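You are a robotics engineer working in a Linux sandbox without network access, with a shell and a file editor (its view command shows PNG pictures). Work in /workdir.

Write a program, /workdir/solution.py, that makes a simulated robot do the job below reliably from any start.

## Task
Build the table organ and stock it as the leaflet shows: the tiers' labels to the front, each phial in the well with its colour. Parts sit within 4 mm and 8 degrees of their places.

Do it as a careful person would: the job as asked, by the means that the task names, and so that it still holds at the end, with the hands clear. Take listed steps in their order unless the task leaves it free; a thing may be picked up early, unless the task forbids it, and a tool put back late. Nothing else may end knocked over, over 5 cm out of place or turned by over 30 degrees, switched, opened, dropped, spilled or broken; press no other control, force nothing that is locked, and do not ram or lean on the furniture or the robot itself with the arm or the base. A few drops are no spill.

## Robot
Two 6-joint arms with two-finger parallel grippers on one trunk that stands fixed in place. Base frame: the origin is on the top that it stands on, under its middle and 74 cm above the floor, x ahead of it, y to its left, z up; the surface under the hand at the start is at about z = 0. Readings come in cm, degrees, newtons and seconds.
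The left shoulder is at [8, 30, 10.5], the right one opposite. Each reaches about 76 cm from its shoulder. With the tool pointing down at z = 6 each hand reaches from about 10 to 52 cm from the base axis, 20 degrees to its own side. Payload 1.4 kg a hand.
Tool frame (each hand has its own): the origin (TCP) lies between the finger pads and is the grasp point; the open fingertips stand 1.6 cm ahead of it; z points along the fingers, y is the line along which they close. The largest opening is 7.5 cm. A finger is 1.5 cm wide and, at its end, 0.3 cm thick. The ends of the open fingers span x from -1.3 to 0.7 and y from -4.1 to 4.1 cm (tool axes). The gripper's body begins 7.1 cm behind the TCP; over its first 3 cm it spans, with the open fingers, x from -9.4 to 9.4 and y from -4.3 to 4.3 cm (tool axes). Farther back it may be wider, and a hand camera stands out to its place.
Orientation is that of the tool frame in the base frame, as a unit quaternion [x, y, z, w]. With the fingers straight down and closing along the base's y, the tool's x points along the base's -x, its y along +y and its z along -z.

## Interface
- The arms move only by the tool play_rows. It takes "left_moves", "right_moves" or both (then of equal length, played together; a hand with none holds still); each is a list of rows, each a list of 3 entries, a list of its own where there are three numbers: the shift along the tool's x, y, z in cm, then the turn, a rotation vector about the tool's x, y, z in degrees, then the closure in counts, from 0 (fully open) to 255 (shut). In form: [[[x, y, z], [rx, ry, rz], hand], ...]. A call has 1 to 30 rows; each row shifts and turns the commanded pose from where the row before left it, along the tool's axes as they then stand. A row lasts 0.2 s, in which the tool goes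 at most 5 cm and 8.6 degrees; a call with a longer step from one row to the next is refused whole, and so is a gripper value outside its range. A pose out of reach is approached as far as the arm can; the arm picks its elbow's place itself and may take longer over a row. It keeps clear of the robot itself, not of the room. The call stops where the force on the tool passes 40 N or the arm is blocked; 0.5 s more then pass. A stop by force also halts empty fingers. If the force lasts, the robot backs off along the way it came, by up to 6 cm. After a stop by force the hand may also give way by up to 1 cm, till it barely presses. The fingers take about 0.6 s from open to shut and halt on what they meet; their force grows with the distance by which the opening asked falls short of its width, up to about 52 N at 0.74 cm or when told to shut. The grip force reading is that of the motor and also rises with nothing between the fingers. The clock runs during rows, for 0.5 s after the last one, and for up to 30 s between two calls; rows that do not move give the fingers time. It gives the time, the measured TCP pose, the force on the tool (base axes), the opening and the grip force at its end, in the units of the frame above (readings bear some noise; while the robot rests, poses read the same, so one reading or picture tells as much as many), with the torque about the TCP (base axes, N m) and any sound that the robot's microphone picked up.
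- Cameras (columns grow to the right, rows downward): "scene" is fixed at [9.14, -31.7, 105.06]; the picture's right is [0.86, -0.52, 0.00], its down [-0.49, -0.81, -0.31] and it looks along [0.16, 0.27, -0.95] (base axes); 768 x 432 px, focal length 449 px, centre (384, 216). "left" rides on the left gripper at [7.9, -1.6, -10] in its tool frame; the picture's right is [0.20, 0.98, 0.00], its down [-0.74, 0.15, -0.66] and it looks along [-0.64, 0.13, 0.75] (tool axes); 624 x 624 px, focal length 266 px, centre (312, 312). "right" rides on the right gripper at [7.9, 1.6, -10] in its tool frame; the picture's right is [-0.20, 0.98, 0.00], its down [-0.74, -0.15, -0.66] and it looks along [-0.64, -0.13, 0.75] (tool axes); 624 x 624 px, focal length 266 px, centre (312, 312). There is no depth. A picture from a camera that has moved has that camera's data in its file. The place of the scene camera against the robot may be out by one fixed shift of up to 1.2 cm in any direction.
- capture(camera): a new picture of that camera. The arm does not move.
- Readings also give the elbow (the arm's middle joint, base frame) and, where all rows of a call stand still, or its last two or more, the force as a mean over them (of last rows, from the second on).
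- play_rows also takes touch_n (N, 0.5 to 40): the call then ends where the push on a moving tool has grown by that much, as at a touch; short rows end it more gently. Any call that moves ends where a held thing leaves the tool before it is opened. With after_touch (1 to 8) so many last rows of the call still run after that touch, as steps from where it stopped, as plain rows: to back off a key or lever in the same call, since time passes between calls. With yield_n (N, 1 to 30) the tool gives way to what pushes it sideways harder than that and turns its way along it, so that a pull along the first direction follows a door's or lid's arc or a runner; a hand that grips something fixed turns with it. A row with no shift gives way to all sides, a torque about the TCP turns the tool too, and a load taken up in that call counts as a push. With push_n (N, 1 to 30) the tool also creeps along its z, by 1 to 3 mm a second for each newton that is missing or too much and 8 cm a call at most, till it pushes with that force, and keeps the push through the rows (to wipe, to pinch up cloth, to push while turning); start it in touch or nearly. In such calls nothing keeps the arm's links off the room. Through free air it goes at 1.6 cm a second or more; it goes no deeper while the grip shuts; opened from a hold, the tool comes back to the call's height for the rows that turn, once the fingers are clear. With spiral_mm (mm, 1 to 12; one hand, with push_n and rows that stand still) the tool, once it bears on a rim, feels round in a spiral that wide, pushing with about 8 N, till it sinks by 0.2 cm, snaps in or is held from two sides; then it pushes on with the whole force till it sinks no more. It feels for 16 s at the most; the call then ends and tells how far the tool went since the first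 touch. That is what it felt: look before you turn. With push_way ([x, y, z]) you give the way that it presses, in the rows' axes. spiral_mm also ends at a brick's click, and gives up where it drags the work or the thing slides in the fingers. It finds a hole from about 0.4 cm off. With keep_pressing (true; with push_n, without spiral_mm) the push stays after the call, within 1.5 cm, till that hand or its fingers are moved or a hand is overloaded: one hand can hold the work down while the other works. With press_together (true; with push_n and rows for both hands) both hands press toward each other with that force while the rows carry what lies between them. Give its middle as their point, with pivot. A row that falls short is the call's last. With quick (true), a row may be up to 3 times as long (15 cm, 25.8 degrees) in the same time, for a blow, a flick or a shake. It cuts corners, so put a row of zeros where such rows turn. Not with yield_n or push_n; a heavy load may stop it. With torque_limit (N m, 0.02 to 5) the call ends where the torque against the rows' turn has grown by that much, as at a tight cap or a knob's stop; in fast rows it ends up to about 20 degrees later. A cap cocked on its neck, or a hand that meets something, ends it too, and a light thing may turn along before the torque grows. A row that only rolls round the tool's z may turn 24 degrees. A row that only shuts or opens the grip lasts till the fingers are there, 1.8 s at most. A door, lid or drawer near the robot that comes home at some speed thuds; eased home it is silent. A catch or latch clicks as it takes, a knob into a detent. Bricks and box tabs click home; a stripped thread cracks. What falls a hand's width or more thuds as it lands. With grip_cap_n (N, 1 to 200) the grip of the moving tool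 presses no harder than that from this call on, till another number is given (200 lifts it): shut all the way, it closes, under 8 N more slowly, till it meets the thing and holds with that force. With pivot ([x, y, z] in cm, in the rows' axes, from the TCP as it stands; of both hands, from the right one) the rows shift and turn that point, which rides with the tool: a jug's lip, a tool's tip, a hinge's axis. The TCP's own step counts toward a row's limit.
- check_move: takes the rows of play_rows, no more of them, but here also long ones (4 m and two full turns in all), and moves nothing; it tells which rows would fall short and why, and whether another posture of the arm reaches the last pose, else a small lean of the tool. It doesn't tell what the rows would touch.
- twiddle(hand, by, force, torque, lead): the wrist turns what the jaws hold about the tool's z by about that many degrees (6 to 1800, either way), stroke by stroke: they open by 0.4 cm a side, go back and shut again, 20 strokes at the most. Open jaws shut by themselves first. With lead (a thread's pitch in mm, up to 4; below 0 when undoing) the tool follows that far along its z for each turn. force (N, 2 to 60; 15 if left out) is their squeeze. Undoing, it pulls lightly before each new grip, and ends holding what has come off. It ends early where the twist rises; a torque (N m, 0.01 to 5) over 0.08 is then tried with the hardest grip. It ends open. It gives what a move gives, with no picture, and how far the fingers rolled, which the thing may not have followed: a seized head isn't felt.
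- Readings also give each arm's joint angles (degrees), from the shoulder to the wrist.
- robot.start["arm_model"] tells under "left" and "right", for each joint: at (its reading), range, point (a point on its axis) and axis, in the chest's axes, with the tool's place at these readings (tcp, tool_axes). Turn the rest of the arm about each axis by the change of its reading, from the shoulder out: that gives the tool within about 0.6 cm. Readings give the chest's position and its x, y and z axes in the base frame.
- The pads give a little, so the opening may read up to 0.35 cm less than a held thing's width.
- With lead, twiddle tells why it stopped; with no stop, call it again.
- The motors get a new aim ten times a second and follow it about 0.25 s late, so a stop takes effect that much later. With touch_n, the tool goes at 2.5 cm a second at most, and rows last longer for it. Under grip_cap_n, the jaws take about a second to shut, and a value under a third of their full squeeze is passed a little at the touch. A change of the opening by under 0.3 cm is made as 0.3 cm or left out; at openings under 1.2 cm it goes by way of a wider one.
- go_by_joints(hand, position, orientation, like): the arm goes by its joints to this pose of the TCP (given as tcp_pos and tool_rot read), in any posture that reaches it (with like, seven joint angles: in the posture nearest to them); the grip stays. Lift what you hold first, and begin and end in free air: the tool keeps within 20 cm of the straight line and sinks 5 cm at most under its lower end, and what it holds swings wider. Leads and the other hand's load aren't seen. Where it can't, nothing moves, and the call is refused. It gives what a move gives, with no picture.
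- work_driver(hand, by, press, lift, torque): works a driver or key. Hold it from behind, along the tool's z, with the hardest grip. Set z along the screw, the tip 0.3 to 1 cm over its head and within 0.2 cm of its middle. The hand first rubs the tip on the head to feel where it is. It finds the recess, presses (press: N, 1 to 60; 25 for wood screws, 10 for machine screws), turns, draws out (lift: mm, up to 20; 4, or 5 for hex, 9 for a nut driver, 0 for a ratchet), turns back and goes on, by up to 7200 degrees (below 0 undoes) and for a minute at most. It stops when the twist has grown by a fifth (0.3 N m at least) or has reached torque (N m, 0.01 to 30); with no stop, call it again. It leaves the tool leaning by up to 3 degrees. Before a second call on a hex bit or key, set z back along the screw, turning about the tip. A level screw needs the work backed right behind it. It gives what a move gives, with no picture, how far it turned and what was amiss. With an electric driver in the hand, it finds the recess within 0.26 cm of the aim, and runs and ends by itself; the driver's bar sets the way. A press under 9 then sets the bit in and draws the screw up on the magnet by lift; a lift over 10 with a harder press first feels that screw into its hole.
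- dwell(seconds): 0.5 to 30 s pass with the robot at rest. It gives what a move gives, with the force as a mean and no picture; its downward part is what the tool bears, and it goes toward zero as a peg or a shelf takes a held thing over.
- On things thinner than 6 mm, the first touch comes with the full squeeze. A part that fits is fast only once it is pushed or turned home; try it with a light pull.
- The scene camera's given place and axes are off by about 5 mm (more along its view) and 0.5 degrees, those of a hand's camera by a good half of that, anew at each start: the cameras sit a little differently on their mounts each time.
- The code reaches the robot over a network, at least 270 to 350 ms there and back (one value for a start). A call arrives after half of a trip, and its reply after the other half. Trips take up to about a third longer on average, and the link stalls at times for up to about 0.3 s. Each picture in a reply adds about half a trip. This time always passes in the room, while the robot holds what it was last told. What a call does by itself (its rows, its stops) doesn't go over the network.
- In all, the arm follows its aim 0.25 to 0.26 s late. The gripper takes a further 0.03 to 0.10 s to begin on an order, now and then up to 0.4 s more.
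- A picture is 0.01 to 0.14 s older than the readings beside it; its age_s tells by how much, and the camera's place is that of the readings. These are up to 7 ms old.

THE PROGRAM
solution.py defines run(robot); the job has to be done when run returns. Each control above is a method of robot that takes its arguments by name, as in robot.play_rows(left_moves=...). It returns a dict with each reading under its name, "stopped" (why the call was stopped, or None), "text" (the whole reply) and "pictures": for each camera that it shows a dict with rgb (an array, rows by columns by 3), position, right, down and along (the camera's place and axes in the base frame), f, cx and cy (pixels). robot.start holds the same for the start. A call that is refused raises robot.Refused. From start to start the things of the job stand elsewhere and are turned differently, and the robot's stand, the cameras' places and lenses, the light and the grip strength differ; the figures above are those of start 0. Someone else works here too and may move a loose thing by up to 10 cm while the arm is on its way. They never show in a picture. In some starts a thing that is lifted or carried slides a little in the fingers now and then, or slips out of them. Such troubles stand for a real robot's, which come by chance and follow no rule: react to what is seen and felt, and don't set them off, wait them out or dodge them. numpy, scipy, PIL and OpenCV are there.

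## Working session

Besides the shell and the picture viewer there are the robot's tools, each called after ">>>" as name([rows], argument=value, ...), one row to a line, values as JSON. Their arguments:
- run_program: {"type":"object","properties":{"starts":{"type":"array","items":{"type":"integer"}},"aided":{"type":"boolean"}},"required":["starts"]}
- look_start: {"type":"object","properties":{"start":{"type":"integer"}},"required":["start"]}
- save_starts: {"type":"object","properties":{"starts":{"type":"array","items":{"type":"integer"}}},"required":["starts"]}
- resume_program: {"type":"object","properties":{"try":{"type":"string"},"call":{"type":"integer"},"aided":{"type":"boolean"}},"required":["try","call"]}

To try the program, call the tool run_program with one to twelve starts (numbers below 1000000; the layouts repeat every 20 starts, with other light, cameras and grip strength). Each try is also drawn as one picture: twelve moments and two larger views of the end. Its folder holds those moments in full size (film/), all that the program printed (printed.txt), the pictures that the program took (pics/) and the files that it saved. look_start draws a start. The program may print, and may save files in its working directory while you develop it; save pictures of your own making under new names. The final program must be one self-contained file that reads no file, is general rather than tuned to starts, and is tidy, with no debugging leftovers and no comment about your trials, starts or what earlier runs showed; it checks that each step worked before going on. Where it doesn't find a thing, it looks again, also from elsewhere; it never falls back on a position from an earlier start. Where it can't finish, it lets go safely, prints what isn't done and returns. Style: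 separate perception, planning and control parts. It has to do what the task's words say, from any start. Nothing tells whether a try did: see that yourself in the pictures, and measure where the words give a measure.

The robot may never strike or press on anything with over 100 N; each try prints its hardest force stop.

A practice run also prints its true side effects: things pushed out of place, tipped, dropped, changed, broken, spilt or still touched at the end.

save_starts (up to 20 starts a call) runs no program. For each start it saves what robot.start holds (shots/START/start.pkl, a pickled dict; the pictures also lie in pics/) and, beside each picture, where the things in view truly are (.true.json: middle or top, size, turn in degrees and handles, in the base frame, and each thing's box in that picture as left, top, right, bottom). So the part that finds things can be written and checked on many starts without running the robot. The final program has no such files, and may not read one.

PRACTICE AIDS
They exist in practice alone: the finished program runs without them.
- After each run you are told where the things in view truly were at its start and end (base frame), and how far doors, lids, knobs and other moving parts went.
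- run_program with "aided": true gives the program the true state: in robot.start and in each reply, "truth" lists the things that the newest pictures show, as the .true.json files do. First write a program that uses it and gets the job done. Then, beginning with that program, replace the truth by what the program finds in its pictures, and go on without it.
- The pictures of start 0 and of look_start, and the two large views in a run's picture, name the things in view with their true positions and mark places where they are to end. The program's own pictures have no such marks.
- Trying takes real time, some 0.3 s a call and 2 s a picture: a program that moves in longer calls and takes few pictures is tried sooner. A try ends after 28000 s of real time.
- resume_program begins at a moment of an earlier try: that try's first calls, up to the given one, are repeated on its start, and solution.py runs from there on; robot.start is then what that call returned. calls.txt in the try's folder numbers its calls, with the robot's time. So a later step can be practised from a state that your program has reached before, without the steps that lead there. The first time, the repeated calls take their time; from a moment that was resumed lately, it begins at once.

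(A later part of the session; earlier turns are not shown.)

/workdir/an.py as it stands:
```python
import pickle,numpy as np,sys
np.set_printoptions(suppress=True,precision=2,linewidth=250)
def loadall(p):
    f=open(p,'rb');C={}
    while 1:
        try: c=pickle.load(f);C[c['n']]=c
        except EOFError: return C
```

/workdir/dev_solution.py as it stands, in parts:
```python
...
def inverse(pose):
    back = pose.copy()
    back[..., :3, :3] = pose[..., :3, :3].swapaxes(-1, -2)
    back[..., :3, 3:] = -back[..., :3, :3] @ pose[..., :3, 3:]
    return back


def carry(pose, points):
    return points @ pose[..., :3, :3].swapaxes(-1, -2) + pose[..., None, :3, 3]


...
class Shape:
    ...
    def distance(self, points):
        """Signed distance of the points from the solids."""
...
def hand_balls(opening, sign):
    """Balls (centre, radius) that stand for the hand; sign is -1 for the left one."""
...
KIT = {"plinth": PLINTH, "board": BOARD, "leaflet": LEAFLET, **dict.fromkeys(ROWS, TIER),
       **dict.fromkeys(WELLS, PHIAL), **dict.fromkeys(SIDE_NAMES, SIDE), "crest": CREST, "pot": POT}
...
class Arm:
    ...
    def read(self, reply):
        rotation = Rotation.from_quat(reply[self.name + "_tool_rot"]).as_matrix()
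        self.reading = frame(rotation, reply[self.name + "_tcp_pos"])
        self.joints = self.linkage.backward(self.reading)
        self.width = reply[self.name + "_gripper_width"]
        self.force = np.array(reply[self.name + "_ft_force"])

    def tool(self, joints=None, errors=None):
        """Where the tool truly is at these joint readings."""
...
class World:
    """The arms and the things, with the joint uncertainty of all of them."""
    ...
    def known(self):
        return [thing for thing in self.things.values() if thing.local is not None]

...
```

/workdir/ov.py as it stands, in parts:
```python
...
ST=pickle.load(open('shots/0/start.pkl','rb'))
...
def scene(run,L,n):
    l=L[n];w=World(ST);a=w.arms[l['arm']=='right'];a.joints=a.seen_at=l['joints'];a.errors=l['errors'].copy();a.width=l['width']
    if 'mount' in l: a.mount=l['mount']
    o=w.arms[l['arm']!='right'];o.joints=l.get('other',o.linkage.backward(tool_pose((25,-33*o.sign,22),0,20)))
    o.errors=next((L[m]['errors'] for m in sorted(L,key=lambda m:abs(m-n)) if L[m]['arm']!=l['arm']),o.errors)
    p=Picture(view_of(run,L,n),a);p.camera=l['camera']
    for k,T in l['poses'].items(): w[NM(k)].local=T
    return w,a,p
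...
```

```bash
cd /workdir; tail -15 runs/021_start71/printed.txt | cut -c1-200; tail -12 runs/021_start71/log.txt | cut -c1-160; for s in 22 45 62 68 74 77 79; do echo "== $s"; grep -E 'TROUBLE|SLID|STOP|SOUND|SET DOWN|refit|hover \((-?0\.1|0, -?0\.1)|held off' runs/021_start$s/log.txt | cut -c1-130; done
```

```text
 12   search base tier FOUND 0 1.2 0.9 [ 32.95 -37.32   2.05] 90 1.0
 12   search green phial none 0 0.91 0.81 [23.17 15.96  4.22] 88 1.0
 12   search orange phial none 0 0.95 0.79 [29.14 21.    4.22] 158 1.0
 12   search yellow phial none 0 0.89 0.78 [29.16 21.14  4.22] -77 1.0
 12   search white phial FOUND 0 0.99 0.74 [30.57 14.89  4.22] -126 1.0
 12   search purple phial none 0 0.89 0.79 [29.16 21.11  4.22] -60 1.0
 12   search pink phial none 0 0.92 0.8 [23.22 16.01  4.22] 143 1.0
 12   search red phial FOUND 0 1.02 0.82 [23.15 15.99  4.22] 55 1.0
 12   search blue phial FOUND 0 1.01 0.8 [35.56 28.19  4.22] -88 1.0
 12   search brown phial FOUND 0 0.99 0.78 [29.15 21.08  4.22] -76 1.0
 12   search right side FOUND 0 1.12 0.79 [32.71  5.39  8.71] 1 1.0
 12   search left side none 0 0.8 0.45 [52.4  25.62  8.69] -130 1.0
== 22
 35   SLID right side 0.38 0.72 [ 0.12 -0.06 -2.06 -0.35 -0.18 -0.04]
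177   SLID heart tier 0.39 0.71 [-0.11 -0.01 -0.35  0.02  1.06  0.04]
298   SLID yellow phial 0.65 0.67 [ 0.04  0.01  0.1   0.55 -4.2  -0.03]
375   SLID purple phial 0.61 0.63 [ 0.02  0.   -0.04 -0.01 -0.04  0.  ]
381   SLID purple phial 0.58 0.6 [ 0.09  0.01  0.05 -0.13  0.44  0.  ]
386   SLID purple phial 0.64 0.67 [-0.35 -0.03 -0.07  0.27  1.01  0.03]
== 45
 48   SLID right side 0.69 0.72 [ 0.01 -0.03  0.03 -0.29 -0.28  0.09]
 96   refit head tier 0.26 0.76 [ 0.46  0.68 -0.03 -0.11  0.1  -0.52]
257   refit pot 0.52 0.52 [ 0.16  0.05 -0.02  0.09  0.2  -0.38]
259 TROUBLE the pot isn't where it was
339   SLID yellow phial 0.69 0.72 [-0.06 -0.14  0.08  2.58 -0.3   0.02]
406   SLID purple phial 0.66 0.68 [-0.09  0.01  0.11  0.12 -2.28  0.03]
== 62
 13   refit red phial 0.34 0.71 [ 0.02 -0.76 -0.03 -0.59 -0.52 -0.37]
 15   refit head tier 0.5 0.7 [-0.5  -0.77  0.59 -1.11  0.06 -2.15]
 15   refit right side 0.45 0.69 [ 0.17 -1.24 -0.08 -1.6  -1.07 -0.65]
 44   SLID right side 0.42 0.69 [-0.11 -0.05 -0.59 -0.47 -1.46  0.09]
108   SLID crest 0.58 0.63 [-0.05 -0.15  0.17  0.28  0.46  0.16]
114   SLID crest 0.69 0.71 [ 0.02  0.19 -0.08 -0.73 -0.38  0.02]
115   SLID crest 0.5 0.52 [-0.03  0.06  0.02  0.19  1.19  0.14]
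122   refit heart tier 0.26 0.66 [-0.04 -2.    0.35  0.37  0.49 -0.2 ]
223   SLID green phial 0.68 0.7 [-0.32 -0.04 -0.01 -0.4   2.93  0.02]
234   SLID green phial 0.66 0.68 [ 0.07 -0.07  0.03 -1.15 -1.34  0.01]
237   SLID green phial 0.61 0.63 [ 0.1  -0.08 -0.05 -0.34 -0.57  0.  ]
325   SLID white phial 0.68 0.7 [-0.03 -0.1   0.1   1.75 -0.08  0.02]
327   SLID white phial 0.68 0.7 [ 0.1   0.03 -0.09 -0.02  0.25  0.  ]
389   hover (0.13, 0, -0.05) [0.17 0.02 1.54] [-0.08 -0.1  -0.15] [-0.2 -0.7  0.8]
394   SLID purple phial 0.57 0.64 [-0.19 -0.03 -0.15 -0.39  2.04  0.01]
404   hover (-0.13, 0, 0.05) [-0.13 -0.05  1.55] [-0.12  0.09  0.34] [-0.8 -0.2 -0.6]
411   SLID purple phial 0.64 0.67 [-0.51 -0.08 -0.11 -0.44  2.71  0.06]
559   SLID pot 0.57 0.58 [ 0.02 -0.01 -0.01 -0.04  0.26 -0.  ]
== 68
 96   SLID crest 0.67 0.69 [ 0.02  0.04 -0.15 -0.69  0.84 -0.15]
 99   SLID crest 0.71 0.73 [ 0.04 -0.17  0.03  0.98 -0.97  0.39]
100   SLID crest 0.58 0.72 [-0.06  0.11  0.06 -0.55 -0.04 -0.35]
152   refit heart tier 0.11 0.23 [-0.32  0.21 -1.61  3.45 -0.96 -4.74]
153 TROUBLE the heart tier isn't where it was
154   refit heart tier 0.12 0.24 [-0.07  0.53 -0.87 -7.26  5.77 -9.37]
285   SLID orange phial 0.68 0.69 [ 0.01 -0.01 -0.01 -0.17  0.03 -0.  ]
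510   SLID pot 0.65 0.68 [ 0.29  0.11 -0.24 -0.03 -1.96 -1.07]
512   SLID pot 0.63 0.67 [ 0.04 -0.14  0.24 -3.49 -0.13  0.14]
531 TROUBLE something keeps the hand from the pot
543   SLID pot 0.65 0.67 [-0.01  0.04 -0.02  5.16 -0.   -0.41]
== 74
 82   SLID left side 0.7 0.71 [-0.    0.03  0.01  0.27 -0.07 -0.  ]
 92   refit head tier 0.28 0.75 [-0.05  0.64 -0.04 -0.27  0.04 -0.37]
256   SLID green phial 0.65 0.67 [-0.26  0.18 -0.02  2.45  2.68 -0.07]
272   SLID green phial 0.55 0.68 [ 0.3  -0.24  0.09 -1.77 -2.17 -0.  ]
273   SLID green phial 0.66 0.68 [-0.18  0.18 -0.06  1.27  1.27  0.05]
404   SLID purple phial 0.69 0.71 [-0.05 -0.    0.01 -0.07  0.32  0.  ]
457   SLID red phial 0.71 0.72 [-0.11 -0.03  0.05 -0.13  0.34 -0.  ]
485   SLID blue phial 0.71 0.73 [-0.16  0.05  0.05  0.44  0.84 -0.  ]
512   SLID brown phial 0.7 0.72 [-0.18  0.03  0.07 -0.04  0.53  0.06]
523   SLID brown phial 0.57 0.67 [ 0.15 -0.05 -0.15  0.33  1.02  0.01]
556   SLID pot 0.67 0.69 [-0.    0.   -0.    0.03 -0.25  0.  ]
== 77
 13   refit head tier 0.49 0.49 [-0.15  0.36  0.31 -0.59  0.26  0.72]
 99   SLID crest 0.57 0.65 [ 0.06 -0.03 -0.26  0.68  1.72 -0.57]
116   SLID crest 0.61 0.63 [ 0.03 -0.05 -0.23 -1.56  0.44 -0.5 ]
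118   SLID crest 0.69 0.71 [ 0.04 -0.22  0.13  1.02 -1.35  0.69]
119   SLID crest 0.51 0.65 [-0.01  0.24 -0.11 -0.61  0.81 -0.5 ]
128   SLID crest 0.59 0.62 [-0.    0.   -0.22 -1.44  0.71 -0.19]
131     held off [ 0.01 -0.23 -0.35] [-2.8 -1.3  0.6]
135   SLID crest 0.59 0.63 [-0.    0.02 -0.15 -1.46  0.3  -0.51]
138     held off [ 0.06 -0.34 -0.38] [-2.4 -1.   3.2]
145     held off [ 0.04 -0.45 -0.56] [1.5 1.1 7. ]
148   SLID crest 0.62 0.66 [ 0.01  0.23 -0.03  4.8   0.02  0.13]
154   SLID crest 0.69 0.71 [ 0.11 -0.16 -0.04 -0.32 -1.16 -0.5 ]
155   SLID crest 0.66 0.68 [-0.13  0.07  0.14  0.65 -0.14  0.38]
158   hover (0.13, 0, -0.05) [0.61 0.01 2.89 0.54 0.01 2.84] [  0.17 -25.03   0.22] [-1.6 -0.6 -2.1]
478   SLID blue phial 0.7 0.71 [-0.1  -0.06  0.03 -0.34 -1.24 -0.04]
== 79
 13   refit white phial 0.4 0.71 [ 0.14  0.12  0.17  0.16 -0.31  0.04]
 13   refit pink phial 0.41 0.71 [ 0.15  0.   -0.1   0.55  0.12 -0.27]
 13   refit brown phial 0.44 0.72 [ 0.09  0.05  0.03  0.21  0.14 -0.01]
 47   SLID right side 0.73 0.75 [-0.02 -0.01 -0.   -0.05  0.08 -0.06]
 88   refit head tier 0.34 0.77 [ 0.08  0.74 -0.07  0.06 -0.05 -0.52]
110   SLID crest 0.66 0.68 [ 0.    0.18 -0.01  0.44 -0.07  0.19]
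350   SLID purple phial 0.71 0.72 [-0.04 -0.15  0.09  0.37  0.07  0.  ]
470   SLID brown phial 0.66 0.68 [-0.13  0.03  0.11 -0.61 -0.61 -0.01]
496   SLID pot 0.63 0.67 [-0.   -0.07  0.05  3.58  0.01  0.16]
521   SLID pot 0.69 0.72 [-0.02 -0.02  0.11 -0.88 -5.   -0.1 ]
```

```bash
cd /workdir; sed -n '/MOVE crest/,/MOVE head/p' runs/021_start77/log.txt | cut -c1-135 | grep -v '^ *[0-9]*   look [lr] .*[0-9] $' | head -70; echo; sed -n '/MOVE purple/,/MOVE pink/p' runs/021_start62/log.txt | grep -v look | cut -c1-135
```

```text
 86 MOVE crest right 0.72 final tilt 50 t=182
 96   before grip [ 0.06  0.03 -0.09]
 97   width 0.7 0.72
 99   SLID crest 0.57 0.65 [ 0.06 -0.03 -0.26  0.68  1.72 -0.57]
100   look r [ 0.01 -0.01 -0.04] [-0.04  0.01 -0.07] 8 cres:65/144
100   in hand [ 0.19 -0.03  0.3 ] [-0.01  1.71  0.91] 0.7
102   look r [-0.35  0.13  0.15] [-0.18  1.37 -0.19] 15 cres:61/141 righ:36/18
105   look l [-0.04  0.03  0.03] [-0.03 -0.05  0.18] 9 cres:69/122
106   look r [ 0.11  0.01 -0.01] [-0.27  0.13  0.11] 16 cres:66/139
110   hover (0, 0, 0) [ 0.43 -0.01  2.8   0.46 -0.01  2.78] [  0.32 -24.99  -0.12] [2.8 1.4 0.3]
112   entry [-0.13  0.31  1.81 -0.28  0.3   2.11] [ 0.99 -0.92  0.47] [-2.2 -0.4  0.1]
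113   look l [-0.01 -0.01  0.  ] [ 0.01  0.02 -0.03] 9 cres:67/124
114   look r [-0.02  0.11  0.05] [0.15 0.05 0.33] 15 cres:60/134 pot:42/14
114   entered [-0.04  0.47  1.88 -0.46  0.45  2.42] [ 1.77 -0.79  1.35] [-2.2 -0.4  0.1]
116   look l [-0.01  0.    0.01] [ 0.01 -0.   -0.01] 9 cres:66/123
116   SLID crest 0.61 0.63 [ 0.03 -0.05 -0.23 -1.56  0.44 -0.5 ]
117   look r [-0.    0.01 -0.01] [-0.05  0.03 -0.02] 15 cres:63/143 pot:47/14
118   SLID crest 0.69 0.71 [ 0.04 -0.22  0.13  1.02 -1.35  0.69]
119   look l [-0.   -0.    0.01] [ 0.    0.   -0.01] 9 cres:71/121
119   SLID crest 0.51 0.65 [-0.01  0.24 -0.11 -0.61  0.81 -0.5 ]
120   look r [ 0.06 -0.09 -0.02] [-0.24 -0.07 -0.21] 16 cres:65/146 pot:52/32
125   hover (0, 0, 0) [0.41 0.04 2.83 0.39 0.04 2.78] [  0.13 -25.16   0.09] [ 0.8  0.4 -0.2]
127   entry [-0.    0.13  1.73 -0.05  0.13  1.91] [ 0.59 -1.4   0.16] [-2.  -1.5 -0.8]
128   look l [-0. -0.  0.] [-0.    0.01 -0.01] 9 cres:66/122
128   SLID crest 0.59 0.62 [-0.    0.   -0.22 -1.44  0.71 -0.19]
129   look r [-0.03  0.08  0.03] [0.2  0.04 0.18] 15 cres:62/137 pot:44/15
129   entered [-0.02  0.27  1.82 -0.22  0.27  2.03] [ 0.7  -0.9   0.66] [-2.  -1.5 -0.8]
131     held off [ 0.01 -0.23 -0.35] [-2.8 -1.3  0.6]
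131   ledge [ 0.1   0.32  1.54 -0.09  0.31  1.95] [ 1.34 -0.25  0.61] [-2.8 -1.3  0.6]
132     push True [ 0.06 -0.82 -1.59] [-1.1  0.2 -0.5]
133     push True [ 0.05 -0.92 -1.51] [1.1 1.4 0.8]
134     push True [ 0.16 -0.95 -1.5 ] [-2.2 -1.2 -0.8]
135   look l [-0.01 -0.01  0.  ] [-0.02  0.01  0.03] 9 cres:66/129
135   SLID crest 0.59 0.63 [-0.    0.02 -0.15 -1.46  0.3  -0.51]
136   look r [-0.   -0.01  0.02] [-0.    0.03 -0.09] 16 cres:63/118 pot:52/15
136   down [ 0.03  1.14  0.85 -0.38  1.07  2.26] [ 4.59 -0.62  1.31] [-2.2 -1.2 -0.8]
138     held off [ 0.06 -0.34 -0.38] [-2.4 -1.   3.2]
138   ledge [ 0.05  0.32  1.59 -0.15  0.31  1.96] [ 1.19 -0.21  0.65] [-2.4 -1.   3.2]
139     push True [ 0.16 -0.85 -1.55] [ 0.1 -0.1  0.4]
140     push True [ 0.22 -0.87 -1.48] [1.4 0.4 0.8]
141     push True [ 0.26 -0.99 -1.48] [-0.8 -0.2 -0.6]
142   look l [-0. -0.  0.] [-0.01  0.01  0.01] 9 cres:67/129
143   look r [ 0.03 -0.01 -0.01] [ 0.02 -0.02 -0.04] 16 cres:64/161 pot:51/15
143   down [ 0.02  1.45  0.58 -0.6   1.31  2.67] [ 6.83 -0.59  2.  ] [-0.8 -0.2 -0.6]
145     held off [ 0.04 -0.45 -0.56] [1.5 1.1 7. ]
145   ledge [ 0.16  0.39  1.64 -0.18  0.37  2.29] [ 2.11 -0.53  1.08] [1.5 1.1 7. ]
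146     push True [ 0.15 -0.89 -1.52] [-3.5 -0.6  1.9]
147     push True [ 0.12 -0.78 -1.53] [-1.2 -0.2 -1.8]
148     push True [ 0.14 -0.77 -1.52] [-2.4 -1.2 -1.7]
148   SLID crest 0.62 0.66 [ 0.01  0.23 -0.03  4.8   0.02  0.13]
149   look l [-0. -0.  0.] [-0.  0. -0.] 9 cres:66/128
150   look r [-0.   -0.   -0.02] [ 0.02  0.09 -0.02] 15 cres:57/187 pot:46/14
150   down [ 0.03  1.09  0.3  -0.41  0.91  2.68] [7.77 0.01 1.44] [-2.4 -1.2 -1.7]
152   look l [ 0. -0.  0.] [ 0. -0.  0.] 9 cres:72/124
153   look r [-0.02 -0.    0.01] [-0.02 -0.01  0.04] 14 cres:60/204 pot:46/16
154   SLID crest 0.69 0.71 [ 0.11 -0.16 -0.04 -0.32 -1.16 -0.5 ]
155   look l [-0. -0.  0.] [0.   0.01 0.  ] 9 cres:71/116
155   SLID crest 0.66 0.68 [-0.13  0.07  0.14  0.65 -0.14  0.38]
156   look r [ 0.   -0.05  0.01] [-0.21 -0.04 -0.16] 16 cres:68/202 pot:53/29
158   hover (0.13, 0, -0.05) [0.61 0.01 2.89 0.54 0.01 2.84] [  0.17 -25.03   0.22] [-1.6 -0.6 -2.1]
160   entry [-0.07  0.08  1.53  0.02  0.08  1.57] [ 0.15 -1.22 -0.29] [-1.6 -1.3 -1.6]
161   look l [ 0. -0.  0.] [ 0.01  0.   -0.01] 9 cres:67/121
162   look r [-0.    0.08 -0.01] [0.2  0.05 0.24] 15 cres:64/183 pot:47/14
162   entered [-0.06  0.27  1.55  0.03  0.27  1.49] [-0.2  -1.41 -0.29] [-1.6 -1.3 -1.6]
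165   ledge [ 0.02 -0.03  1.39 -0.01 -0.03  1.36] [-0.11  0.05  0.1 ] [-1.6  0.1 -2. ]
166     push False [-0.03 -0.03 -0.12] [1.4 1.6 3. ]
168   look l [-0. -0.  0.] [ 0.  0. -0.] 9 cres:67/117
169   look r [-0.01  0.02  0.04] [ 0.04  0.01 -0.  ] 16 cres:60/149 pot:51/13
169   down [0.01 0.01 0.02 0.03 0.01 0.11] [ 0.31 -0.13 -0.07] [-2.  -0.1  0.2]
173   look r [ 0.05 -0.06 -0.02] [-0.1  -0.07 -0.2 ] 14 pot:33/13

343 MOVE purple phial right 2.65 final tilt 55 t=619
352   before grip [ 0.05  0.   -0.07]
353   width 2.58 2.65
356   in hand [ 0.01 -0.01 -0.05] [ 0.12  0.12 -0.17] 2.58
361   hover (0, 0, 0) [-0.02  0.05  1.52] [-0.02  0.44  0.07] [-0.3 -0.1  0. ]
362     push True [ 0.03  0.07 -0.38] [0.1 0.1 0.4]
363     push True [ 0.    0.08 -0.37] [-4.3 -1.   1.7]
364     push True [-0.01  0.05 -0.38] [-1.   0.9 -0.3]
364   entry [ 0.03 -0.06  1.05] [-0.22 -0.37 -0.07] [-1.   0.9 -0.3]
365   entered [-0.05 -0.05  1.06] [-0.38  0.44 -0.01] [-1.   0.9 -0.3]
373   hover (0, 0, 0) [-0.03 -0.03  1.49] [ 0.12  0.06 -0.16] [ 0.6 -0.1  0.9]
374     push True [-0.01  0.09 -0.41] [-4.  -0.7  0.9]
375     push True [-0.04  0.11 -0.39] [-3.1 -1.1  2.8]
376     push True [-0.03  0.09 -0.39] [-1.6 -1.5 -0.1]
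376   entry [ 0.05 -0.11  1.06] [-0.32 -0.16 -0.02] [-1.6 -1.5 -0.1]
378   entered [ 0.08 -0.02  1.09] [-0.03 -1.47  0.19] [-1.6 -1.5 -0.1]
389   hover (0.13, 0, -0.05) [0.17 0.02 1.54] [-0.08 -0.1  -0.15] [-0.2 -0.7  0.8]
390     push False [-0.41 -0.16 -0.51] [-0.3 -0.3  3.5]
391     push False [-0.33 -0.16 -0.5 ] [ 0.8 -0.2  4.1]
391   entry [0.55 0.21 1.14] [ 0.87 -1.46 -0.15] [ 0.8 -0.2  4.1]
393   entered [0.71 0.18 1.23] [ 1.   -2.58 -0.31] [ 0.8 -0.2  4.1]
394   SLID purple phial 0.57 0.64 [-0.19 -0.03 -0.15 -0.39  2.04  0.01]
404   hover (-0.13, 0, 0.05) [-0.13 -0.05  1.55] [-0.12  0.09  0.34] [-0.8 -0.2 -0.6]
405     push True [-0.05  0.03 -0.31] [-1.6 -0.5  3.1]
406     push True [-0.04  0.03 -0.29] [-3.7 -0.9  2.3]
407     push True [ 0.02 -0.06 -0.2 ] [-1.1 -0.1 -1.3]
407   entry [-0.15  0.05  0.92] [-0.15  0.05  0.19] [-1.1 -0.1 -1.3]
409   entered [-0.07 -0.01  0.89] [-0.06 -0.79  0.1 ] [-1.1 -0.1 -1.3]
411   SLID purple phial 0.64 0.67 [-0.51 -0.08 -0.11 -0.44  2.71  0.06]
412   down [-0.53 -0.07 -0.07] [-0.35  3.04  0.3 ] [-0.6  0.3 -0.4]
416   placed [-0.1   0.01 -0.02] [-0.23  2.09  0.26]
416 MOVE pink phial left 2.65 final tilt 30 t=723
```

```bash
cd /workdir; sed -n '/MOVE pot/,$p' runs/021_start68/log.txt | cut -c1-135 | head -60; cat cl.py
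```

```text
496 MOVE pot left 2.7 [40.41 22.48  2.55] tilt 110 t=861
498   look l [-0.04  0.01  0.05] [-0.03 -0.04 -0.29] 3 
500   look l [-0.01  0.01  0.01] [ 0.02  0.   -0.02] 3 
502   look l [0.01 0.   0.03] [-0.01 -0.05  0.01] 3 
507   look l [-0.    0.   -0.04] [0.03 0.05 0.01] 3 
507   before grip [ 0.04 -0.    0.19]
508   width 2.68 2.7
510   SLID pot 0.65 0.68 [ 0.29  0.11 -0.24 -0.03 -1.96 -1.07]
511   look l [-0.01  0.   -0.  ] [0.   0.05 0.02] 3 pot:68/45
511   in hand [-0.32  0.13  0.2 ] [ 0.26 -2.15  1.03] 2.68
512   SLID pot 0.63 0.67 [ 0.04 -0.14  0.24 -3.49 -0.13  0.14]
513   look l [ 0.04  0.03 -0.  ] [ 0.06 -0.11  0.17] 2 pot:67/44
515   look l [0.02 0.02 0.01] [ 0.02 -0.06  0.04] 2 pot:67/43
516   hover (0, 0, 0) [-0.05  0.37  0.02] [0.19 0.17 0.08] [-1.   1.2 -0.8]
518   look l [0.02 0.01 0.01] [ 0.02 -0.11  0.03] 2 pot:67/43
518   down [ 0.14 -0.07 -0.05] [ 0.41 -0.08  0.08] [-1.5  0.6 -0.3]
521   look l [0.03 0.01 0.  ] [ 0.   -0.08  0.05] 2 
521 MOVE pot left 2.7 final tilt 40 t=906
523   look l [-0.03  0.02 -0.07] [ 0.16 -0.32 -0.12] 4 
525   look l [ 0.03  0.11 -0.01] [-0.08 -0.05  0.14] 4 
528     push True [ 0.08 -0.85 -0.78] [-1.5 -0.4 -0.4]
529     push True [ 0.04 -0.52 -0.63] [-0.4 -0.4  0.8]
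530     push True [ 0.02 -0.54 -0.61] [-0.8 -0.8  1.5]
531 TROUBLE something keeps the hand from the pot
531 MOVE pot left 2.7 final tilt 60 t=926
533   look l [-0.03  0.02  0.01] [ 0.   -0.01 -0.07] 2 
535   look l [-0.02  0.01 -0.01] [-0.04  0.06 -0.02] 2 
537   look l [ 0.01  0.02 -0.  ] [-0.01  0.02  0.05] 2 
540   look l [-0.04 -0.01 -0.03] [-0.04  0.12 -0.05] 2 
540   before grip [0.07 0.01 0.08]
541   width 2.68 2.7
543   SLID pot 0.65 0.67 [-0.01  0.04 -0.02  5.16 -0.   -0.41]
544   look l [0.02 0.01 0.02] [ 0.01 -0.11  0.02] 2 pot:67/43
544   in hand [-0.09  0.01 -0.12] [-0.21 -5.26  0.34] 2.68
547   look l [ 0.03 -0.   -0.05] [ 0.07 -0.05  0.04] 11 pot:70/44
549   look l [ 0.   -0.01 -0.  ] [ 0.06 -0.02  0.02] 9 pot:68/43
551   hover (0, 0, 0) [-0.    0.03  1.11] [ 0.16 -0.02 -0.03] [-0.2 -0.1  0.5]
552   entry [-0.01 -0.01  0.27] [ 0.   -0.09 -0.11] [-1.3  1.4  0.9]
553   look l [-0.01 -0.    0.01] [ 0.03  0.   -0.03] 7 pot:66/24
553   entered [-0.09 -0.06  0.28] [-0.1  -0.22 -0.14] [-1.3  1.4  0.9]
554     push True [ 0.12  0.08 -0.32] [ 0.6 -0.1  1.5]
555     push True [ 0.06  0.06 -0.32] [-0.5  0.1  0. ]
556     push True [ 0.12  0.08 -0.33] [-0.5  2.   0.1]
557   look l [ 0.01 -0.    0.01] [ 0.02 -0.02  0.03] 7 pot:66/24
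557   down [-0.11 -0.1   0.3 ] [-0.74 -0.22  0.29] [-0.5  2.   0.1]
560   look l [-0.01  0.01 -0.02] [-0.    0.05  0.08] 15 
560   placed [-0.19 -0.06  0.17] [-2.55 -1.45  0.38]
563   look r [ 0.   -0.04  0.04] [-0.08 -0.07  0.05] 18 
# cl.py run from to : calls
from an import *
import glob
C=loadall(glob.glob(f'runs/{sys.argv[1]}*')[0]+'/calls.pkl')
for n,c in C.items():
    if int(sys.argv[2])<=n<=int(sys.argv[3]):
        r=c['reply'];a=c['arm'];print(n,a[0],round(r['t'],1),len(c['rows']),np.sum([x[0] for x in c['rows']],0),c['options'],r[a+'_tcp_pos'],r[a+'_ft_force'],r[a+'_gripper_width'],r[a+'_grip_force'],(r['stopped'] or '')[:90])
```

```bash
cd /workdir; python cl.py 021_start68 526 531 | cut -c1-230; python cl.py 021_start68 552 558 | cut -c1-230; python cl.py 021_start62 361 364 | cut -c1-230;  python cl.py 021_start77 132 134 | cut -c1-230; python - <<'E'
from an import *
C=loadall('runs/021_start68/calls.pkl')
print(C[555]['reply']['text'][:900])
E
```

```text
526 l 916.5 1 [ 0.06 -0.05  0.28] {} [40.86, 27.3, 4.84] [-0.2, 0.0, 0.5] 4.28 0.0 
527 l 917.5 1 [-0.02  0.06  0.1 ] {} [40.81, 27.26, 4.76] [0.1, 0.2, 0.4] 4.28 0.2 
528 l 919.7 8 [-0.1  -0.13  2.8 ] {'touch_n': 8} [40.68, 26.05, 3.65] [-1.5, -0.4, -0.4] 4.28 0.0 stopped in row 7 (left hand): the force on the tool changed by as much as was asked; the c
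529 l 921.2 3 [-0.07 -0.14  1.16] {'touch_n': 8} [40.7, 25.73, 3.48] [-0.4, -0.4, 0.8] 4.28 0.0 stopped in row 3 (left hand): the force on the tool changed by as much as was asked; the c
530 l 922.7 3 [-0.14 -0.1   0.81] {'touch_n': 8} [40.73, 25.74, 3.47] [-0.8, -0.8, 1.5] 4.28 0.1 stopped in row 3 (left hand): the force on the tool changed by as much as was asked; the c
531 l 925.9 12 [ 0.05  0.39 -4.66] {} [40.81, 29.18, 6.48] [-0.5, -1.0, 0.2] 4.28 0.0 
552 l 962.2 9 [ 0.61 -0.05  0.54] {'touch_n': 8} [25.39, -7.99, 5.1] [-1.3, 1.4, 0.9] 2.68 29.3 
554 l 964.4 4 [0.26 0.1  0.21] {'touch_n': 8} [25.38, -8.01, 5.09] [0.6, -0.1, 1.5] 2.68 30.0 stopped in row 3 (left hand): the force on the tool changed by as much as was asked; the c
555 l 965.8 4 [0.26 0.12 0.19] {'touch_n': 8} [25.43, -8.0, 5.09] [-0.5, 0.1, 0.0] 2.68 29.8 stopped in row 3 (left hand): the force on the tool changed by as much as was asked; the c
556 l 967.3 4 [0.27 0.07 0.18] {'touch_n': 8} [25.37, -8.01, 5.1] [-0.5, 2.0, 0.1] 2.68 30.3 stopped in row 4 (left hand): the force on the tool changed by as much as was asked; the c
558 l 969.5 2 [0 0 0] {'grip_cap_n': 200} [25.37, -8.01, 5.06] [0.6, 0.1, 1.3] 4.28 0.1 
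361 r 650.9 1 [0.33 0.04 0.16] {} [34.74, -14.74, 13.01] [-0.3, -0.1, 0.0] 2.58 36.0 
362 r 653.6 9 [0.7  0.06 0.49] {'touch_n': 8} [34.7, -14.85, 12.52] [0.1, 0.1, 0.4] 2.58 35.1 stopped in row 9 (right hand): the force on the tool changed by as much as was asked; the 
363 r 655.1 4 [0.27 0.11 0.24] {'touch_n': 8} [34.73, -14.86, 12.51] [-4.3, -1.0, 1.7] 2.58 35.5 stopped in row 3 (right hand): the force on the tool changed by as much as was asked; the 
364 r 657.0 4 [0.27 0.12 0.21] {'touch_n': 8} [34.74, -14.83, 12.53] [-1.0, 0.9, -0.3] 2.58 35.0 stopped in row 4 (right hand): the force on the tool changed by as much as was asked; the 
132 r 268.1 18 [1.53 0.04 0.94] {'touch_n': 8} [42.97, 1.72, 20.4] [-1.1, 0.2, -0.5] 0.7 60.4 stopped in row 14 (right hand): the force on the tool changed by as much as was asked; the
133 r 271.0 18 [1.76 0.01 0.3 ] {'touch_n': 8} [42.98, 1.83, 20.32] [1.1, 1.4, 0.8] 0.7 60.1 stopped in row 11 (right hand): the force on the tool changed by as much as was asked; the
134 r 275.7 18 [1.77 0.02 0.15] {'touch_n': 8} [42.87, 1.86, 20.31] [-2.2, -1.2, -0.8] 0.7 60.1 stopped in row 18 (right hand): the force on the tool changed by as much as was asked; the
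t: 965.8
left_tcp_pos: [25.43, -8.0, 5.09]
left_tool_rot: [0.47, 0.771, -0.207, 0.376]
left_ft_force: [-0.5, 0.1, 0.0]
left_torque: [0.01, 0.02, 0.03]
left_gripper_width: 2.68
left_grip_force: 29.8
left_joint angles: [64.1, 7.1, 0.0, 127.8, -5.7, 93.0, -0.1]
left_elbow: [8.3, 25.3, 36.7]
right_tcp_pos: [26.55, -32.47, 22.09]
right_tool_rot: [0.005, 0.978, 0.012, 0.208]
right_ft_force: [1.3, -0.3, -0.5]
right_torque: [-0.01, 0.02, -0.01]
right_gripper_width: 4.2
right_grip_force: 0.0
right_joint angles: [-9.2, -21.6, 0.0, 100.0, 78.0, 85.0, -7.6]
right_elbow: [-1.6, -28.81, 34.99]
left joints allow a turn about the tool's z of: [120.0, -120.0]
chest position: [0.01, 0.0, 10.5]
chest axes: [[1.0, 0.0, 0.0], [0.0, 1.0, 0.0], [0.0, 0.0, 1.0]]
stopped in row 3 (left hand): the force on the tool changed by as much as was asked; the commanded pose now lies on the row's line, as far along as the
```

```bash
cd /workdir; cat > gp.py <<'E'
# gp.py run look call : gaps of the hand at a call, with the estimate of a look
from ov import *
run=glob.glob(f'runs/{sys.argv[1]}*')[0];L=loadall(run+'/looks.pkl');Cc=loadall(run+'/calls.pkl')
w,a,p=scene(run,L,int(sys.argv[2]))
for n in sys.argv[3:]:
    a.read(Cc[int(n)]['reply']);T=a.tool();b=hand_balls(a.width,a.sign);pts=carry(T,b[:,:3])
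    print(n,'tool',T[:3,3],'z',T[:3,2],'x',T[:3,0],'table',(pts[:,2]-b[:,3]).min().round(2),b[(pts[:,2]-b[:,3]).argmin()])
    for t in w.known():
        d=t.shape.distance(carry(inverse(t.pose),pts))-b[:,3]
        if d.min()<1.5: print('   ',t.name,d.min().round(2),b[d.argmin()],pts[d.argmin()])
E
python gp.py 021_start68 525 530; python gp.py 021_start68 557 556; python gp.py 021_start62 365 364;  python ov.py 021_start68 1.3 2 r525 r557 r560 r563
```

```text
530 tool [40.76 25.9   3.45] z [-0.01 -0.74 -0.67] x [ 0.   -0.67  0.74] table 0.78 [-9.2  -4.64 -6.3   0.  ]
    board 0.84 [-0.55 -2.44  1.55  0.  ] [43.18 25.11  1.98]
    pot 0.72 [ 0.12 -2.14  1.55  0.  ] [42.88 24.66  2.49]
556 tool [24.05 -9.2   5.76] z [ 0.39 -0.7  -0.6 ] x [-0.31  0.51 -0.8 ] table 3.18 [  8.73  -1.7  -11.2    2.3 ]
    plinth 0.57 [0.8  1.64 1.55 0.  ] [25.82 -9.06  4.16]
    base tier 0.77 [-0.55  1.64  1.55  0.  ] [26.25 -9.75  5.24]
    pot -0.05 [ 0.8  -1.34  0.8   0.  ] [ 22.95 -10.02   4.67]
364 tool [ 34.61 -13.91  13.03] z [ 0.82  0.15 -0.56] x [-0.54 -0.11 -0.83] table 9.68 [  8.73   1.7  -11.2    2.3 ]
    purple phial -0.06 [-0.2   1.29  0.8   0.  ] [ 35.13 -12.5   12.74]
```

View /workdir/v/a.png

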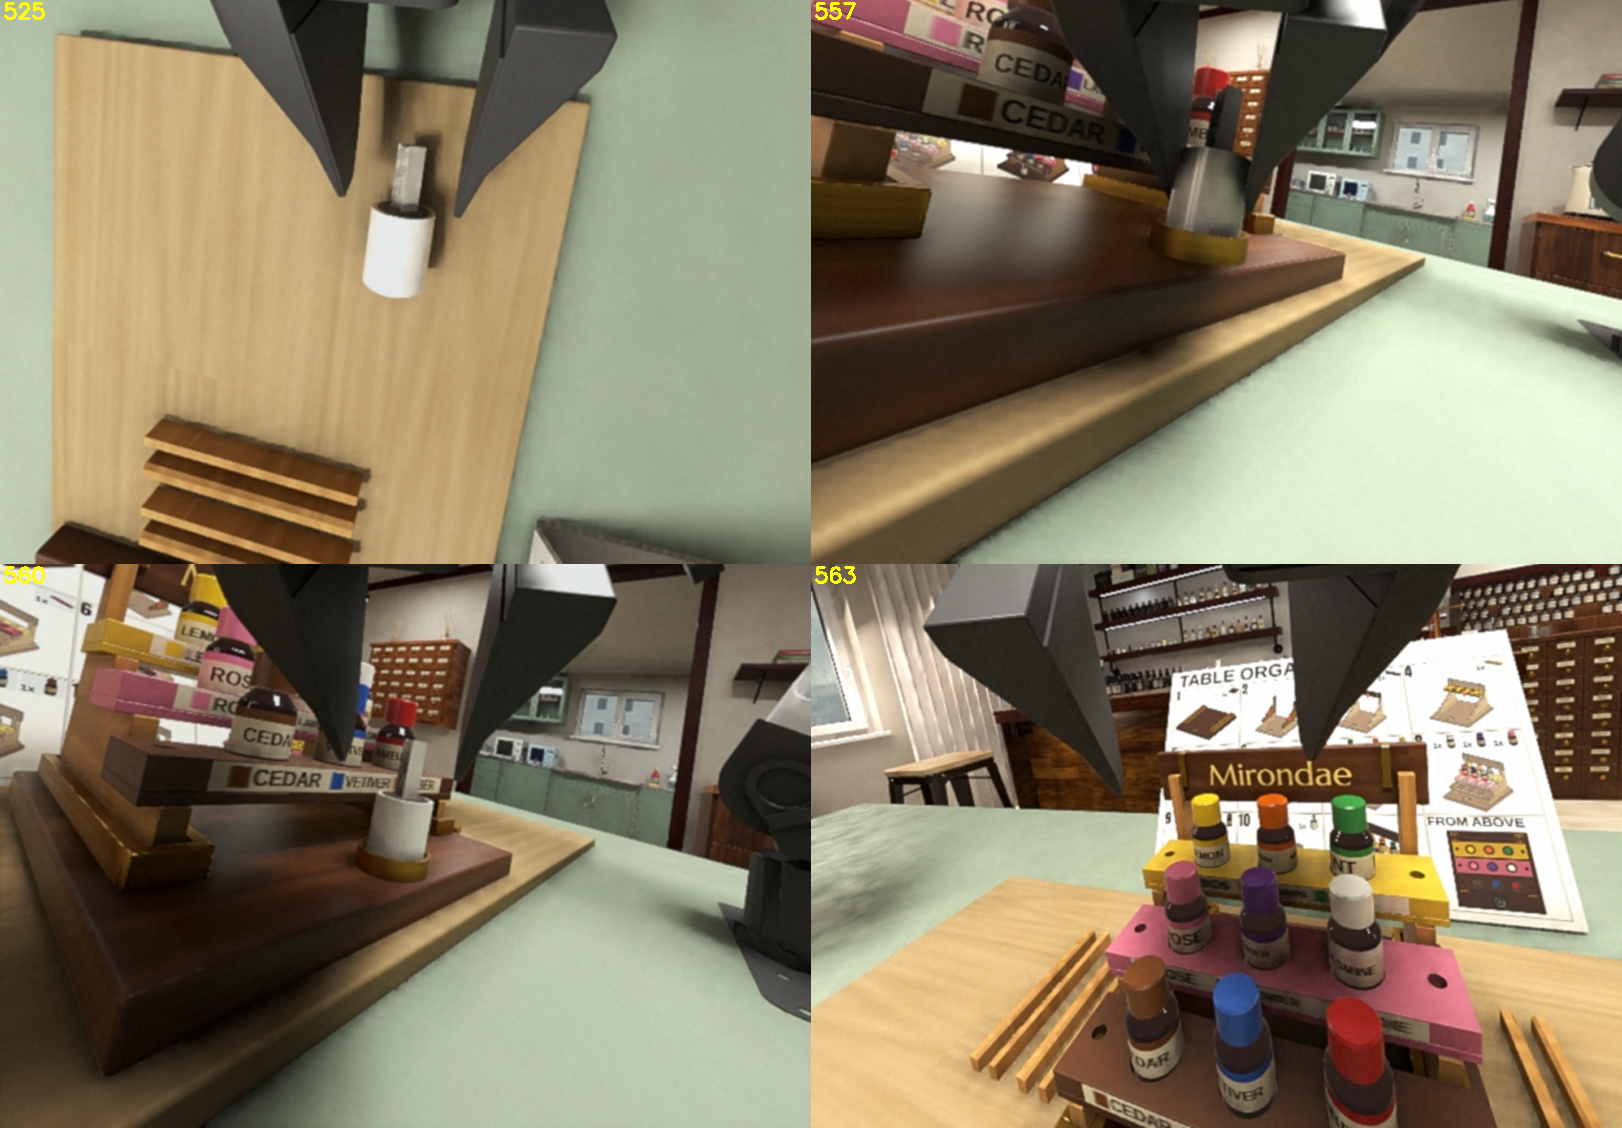

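```bash
cd /workdir; python ov.py 021_start77 1.25 2 r128 r129 135 136 
```

```text
(no output)
```

View /workdir/v/a.png

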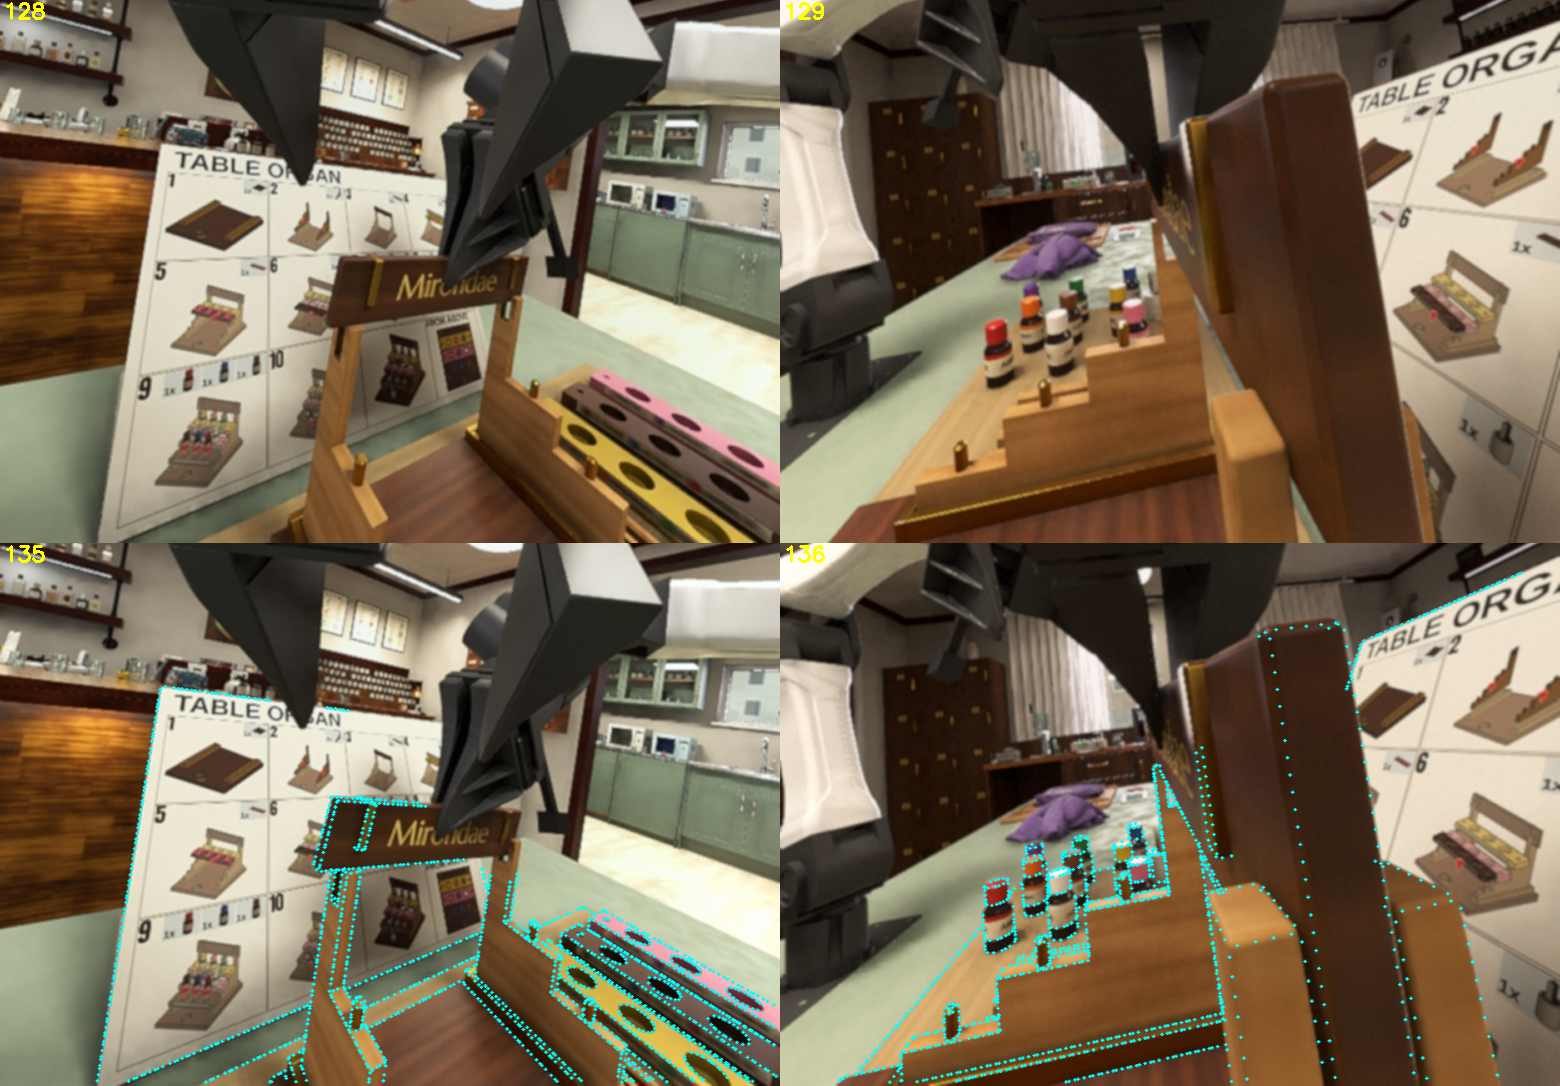

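```bash
cd /workdir; export OMP_NUM_THREADS=1; cat > hg.py <<'E'
# hull-model gaps at all calls following a look
from ov import *
def hull_balls(o):
    return np.array([(x,s*y,z,0) for z,x,t in((-.7,-3.0,.55),(-1.4,-3.8,.7),(-2.5,-5.0,1.25),(-3.8,-6.45,1.85)) for y in(o/2,o/2+t) for s in(-1,1)])
for run in sorted(glob.glob('runs/021*')+glob.glob('runs/016*')):
    L=loadall(run+'/looks.pkl');Cc=loadall(run+'/calls.pkl');ns=sorted(L);out=[]
    w=World(ST)
    for n,c in Cc.items():
        prev=[m for m in ns if m<n and L[m]['arm']==c['arm']]
        if not prev or n<14: continue
        l=L[prev[-1]];a=w.arms[c['arm']=='right'];a.errors=l['errors'].copy();a.read(c['reply']);T=a.tool()
        b=hull_balls(a.width);pts=carry(T,b[:,:3]);b0=hand_balls(a.width,a.sign);b0=b0[b0[:,2]<-.5];p0=carry(T,b0[:,:3])
        for k,P in l['poses'].items():
            if k in l['held']: continue
            d=KIT[k].distance(carry(inverse(P),pts)).min()
            if d<.25: out.append(f"{n}{'T' if c['reply']['stopped'] else ''} {k} {d:.2f}/{(KIT[k].distance(carry(inverse(P),p0))-b0[:,3]).min():.2f}")
    print(run,out[:14])
E
python hg.py
```

```text
runs/016_start22 ['76 left side 0.23/-0.05']
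runs/016_start40 []
runs/016_start43 ['71 left side 0.25/-0.05', '182 crest 0.05/0.52', '184T crest -0.12/0.24', '185 crest -0.13/0.25', '186 crest -0.29/0.42', '188 crest -0.30/0.42', '299 crest -0.13/0.90', '301 crest -0.17/0.79', '302T crest -0.17/0.70', '303 crest -0.17/0.70', '305 crest -0.36/0.63', '330 crest 0.24/0.82', '331 crest 0.10/0.84', '333 crest 0.07/0.82']
runs/016_start45 ['409 crest 0.12/0.94', '410 crest 0.24/1.08', '413 crest -0.01/0.80', '437 crest 0.09/1.08', '439 crest 0.04/0.63', '440 crest 0.00/0.62', '441 crest 0.02/0.61', '443 crest 0.12/0.70', '464 crest -0.12/0.80', '466 crest -0.16/0.78', '467 crest -0.18/0.74', '468 crest -0.16/0.72', '470 crest 0.09/0.83', '646 pink phial 0.22/1.29']
runs/016_start47 ['247 crest 0.02/0.81', '267 crest -0.02/1.01', '269 crest -0.10/0.78', '270 crest -0.04/0.76', '271 crest 0.00/0.73', '273 crest -0.11/0.81', '295 crest 0.18/0.65', '296 crest -0.10/0.72', '298 crest -0.21/0.62', '299 crest -0.04/0.79', '300 crest -0.13/0.68', '302 crest -0.26/0.46', '356 orange phial 0.09/1.17', '357 orange phial 0.13/1.18']
runs/016_start56 ['327 crest 0.16/0.86', '330 crest -0.23/0.72']
runs/021_start22 ['72 left side 0.22/-0.04', '273 crest 0.24/0.69', '274 crest -0.14/0.69', '276 crest -0.22/0.80', '277 crest -0.22/0.76', '278 crest -0.22/0.74', '280 crest -0.35/0.65']
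runs/021_start45 ['291 crest 0.08/0.63', '316 crest 0.15/1.19', '318 crest 0.08/0.78', '319 crest 0.11/0.79', '321 crest 0.11/0.88', '349 crest 0.14/0.72', '351 crest -0.06/0.70', '352 crest -0.02/0.72', '353 crest -0.04/0.69', '355 crest 0.05/0.84']
runs/021_start62 ['61 left side 0.24/-0.09', '275 crest 0.10/1.15', '277 crest 0.14/0.77', '278 crest 0.13/0.69', '279 crest 0.11/0.67', '281 crest 0.05/0.35']
runs/021_start68 ['256 crest 0.18/0.57', '313 crest 0.23/1.03', '315 crest 0.10/0.96', '317 crest -0.06/0.62', '530T board 0.23/1.00']
runs/021_start71 []
runs/021_start74 ['312 crest 0.22/0.88', '313 crest 0.14/0.95', '315 crest -0.01/0.85', '317 crest -0.15/0.80', '347 crest 0.17/0.92', '348 crest 0.14/0.93', '351 crest 0.02/0.54']
runs/021_start77 ['199 crest 0.19/1.02', '283 crest 0.00/0.87', '285 crest -0.01/0.88', '286 crest -0.00/0.84', '287 crest -0.07/0.76', '289 crest -0.23/0.74', '313 crest 0.04/0.76', '315 crest -0.27/0.76', '316 crest -0.26/0.75', '318 crest -0.29/0.59', '339 crest 0.11/0.97', '341 crest -0.07/0.83', '342 crest -0.04/0.83', '343 crest 0.13/0.83']
runs/021_start79 ['239 crest 0.10/0.88', '240 crest 0.07/0.88', '241 crest 0.11/0.94', '243 crest -0.11/0.57', '268 crest 0.19/1.24', '270 crest 0.04/0.79', '271 crest 0.02/0.75', '272 crest 0.09/0.76', '274 crest 0.13/0.67', '301 crest 0.17/0.85', '302 crest 0.16/0.86', '304 crest -0.15/0.65', '420 white phial 0.17/0.81', '421 white phial 0.23/0.81']
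```

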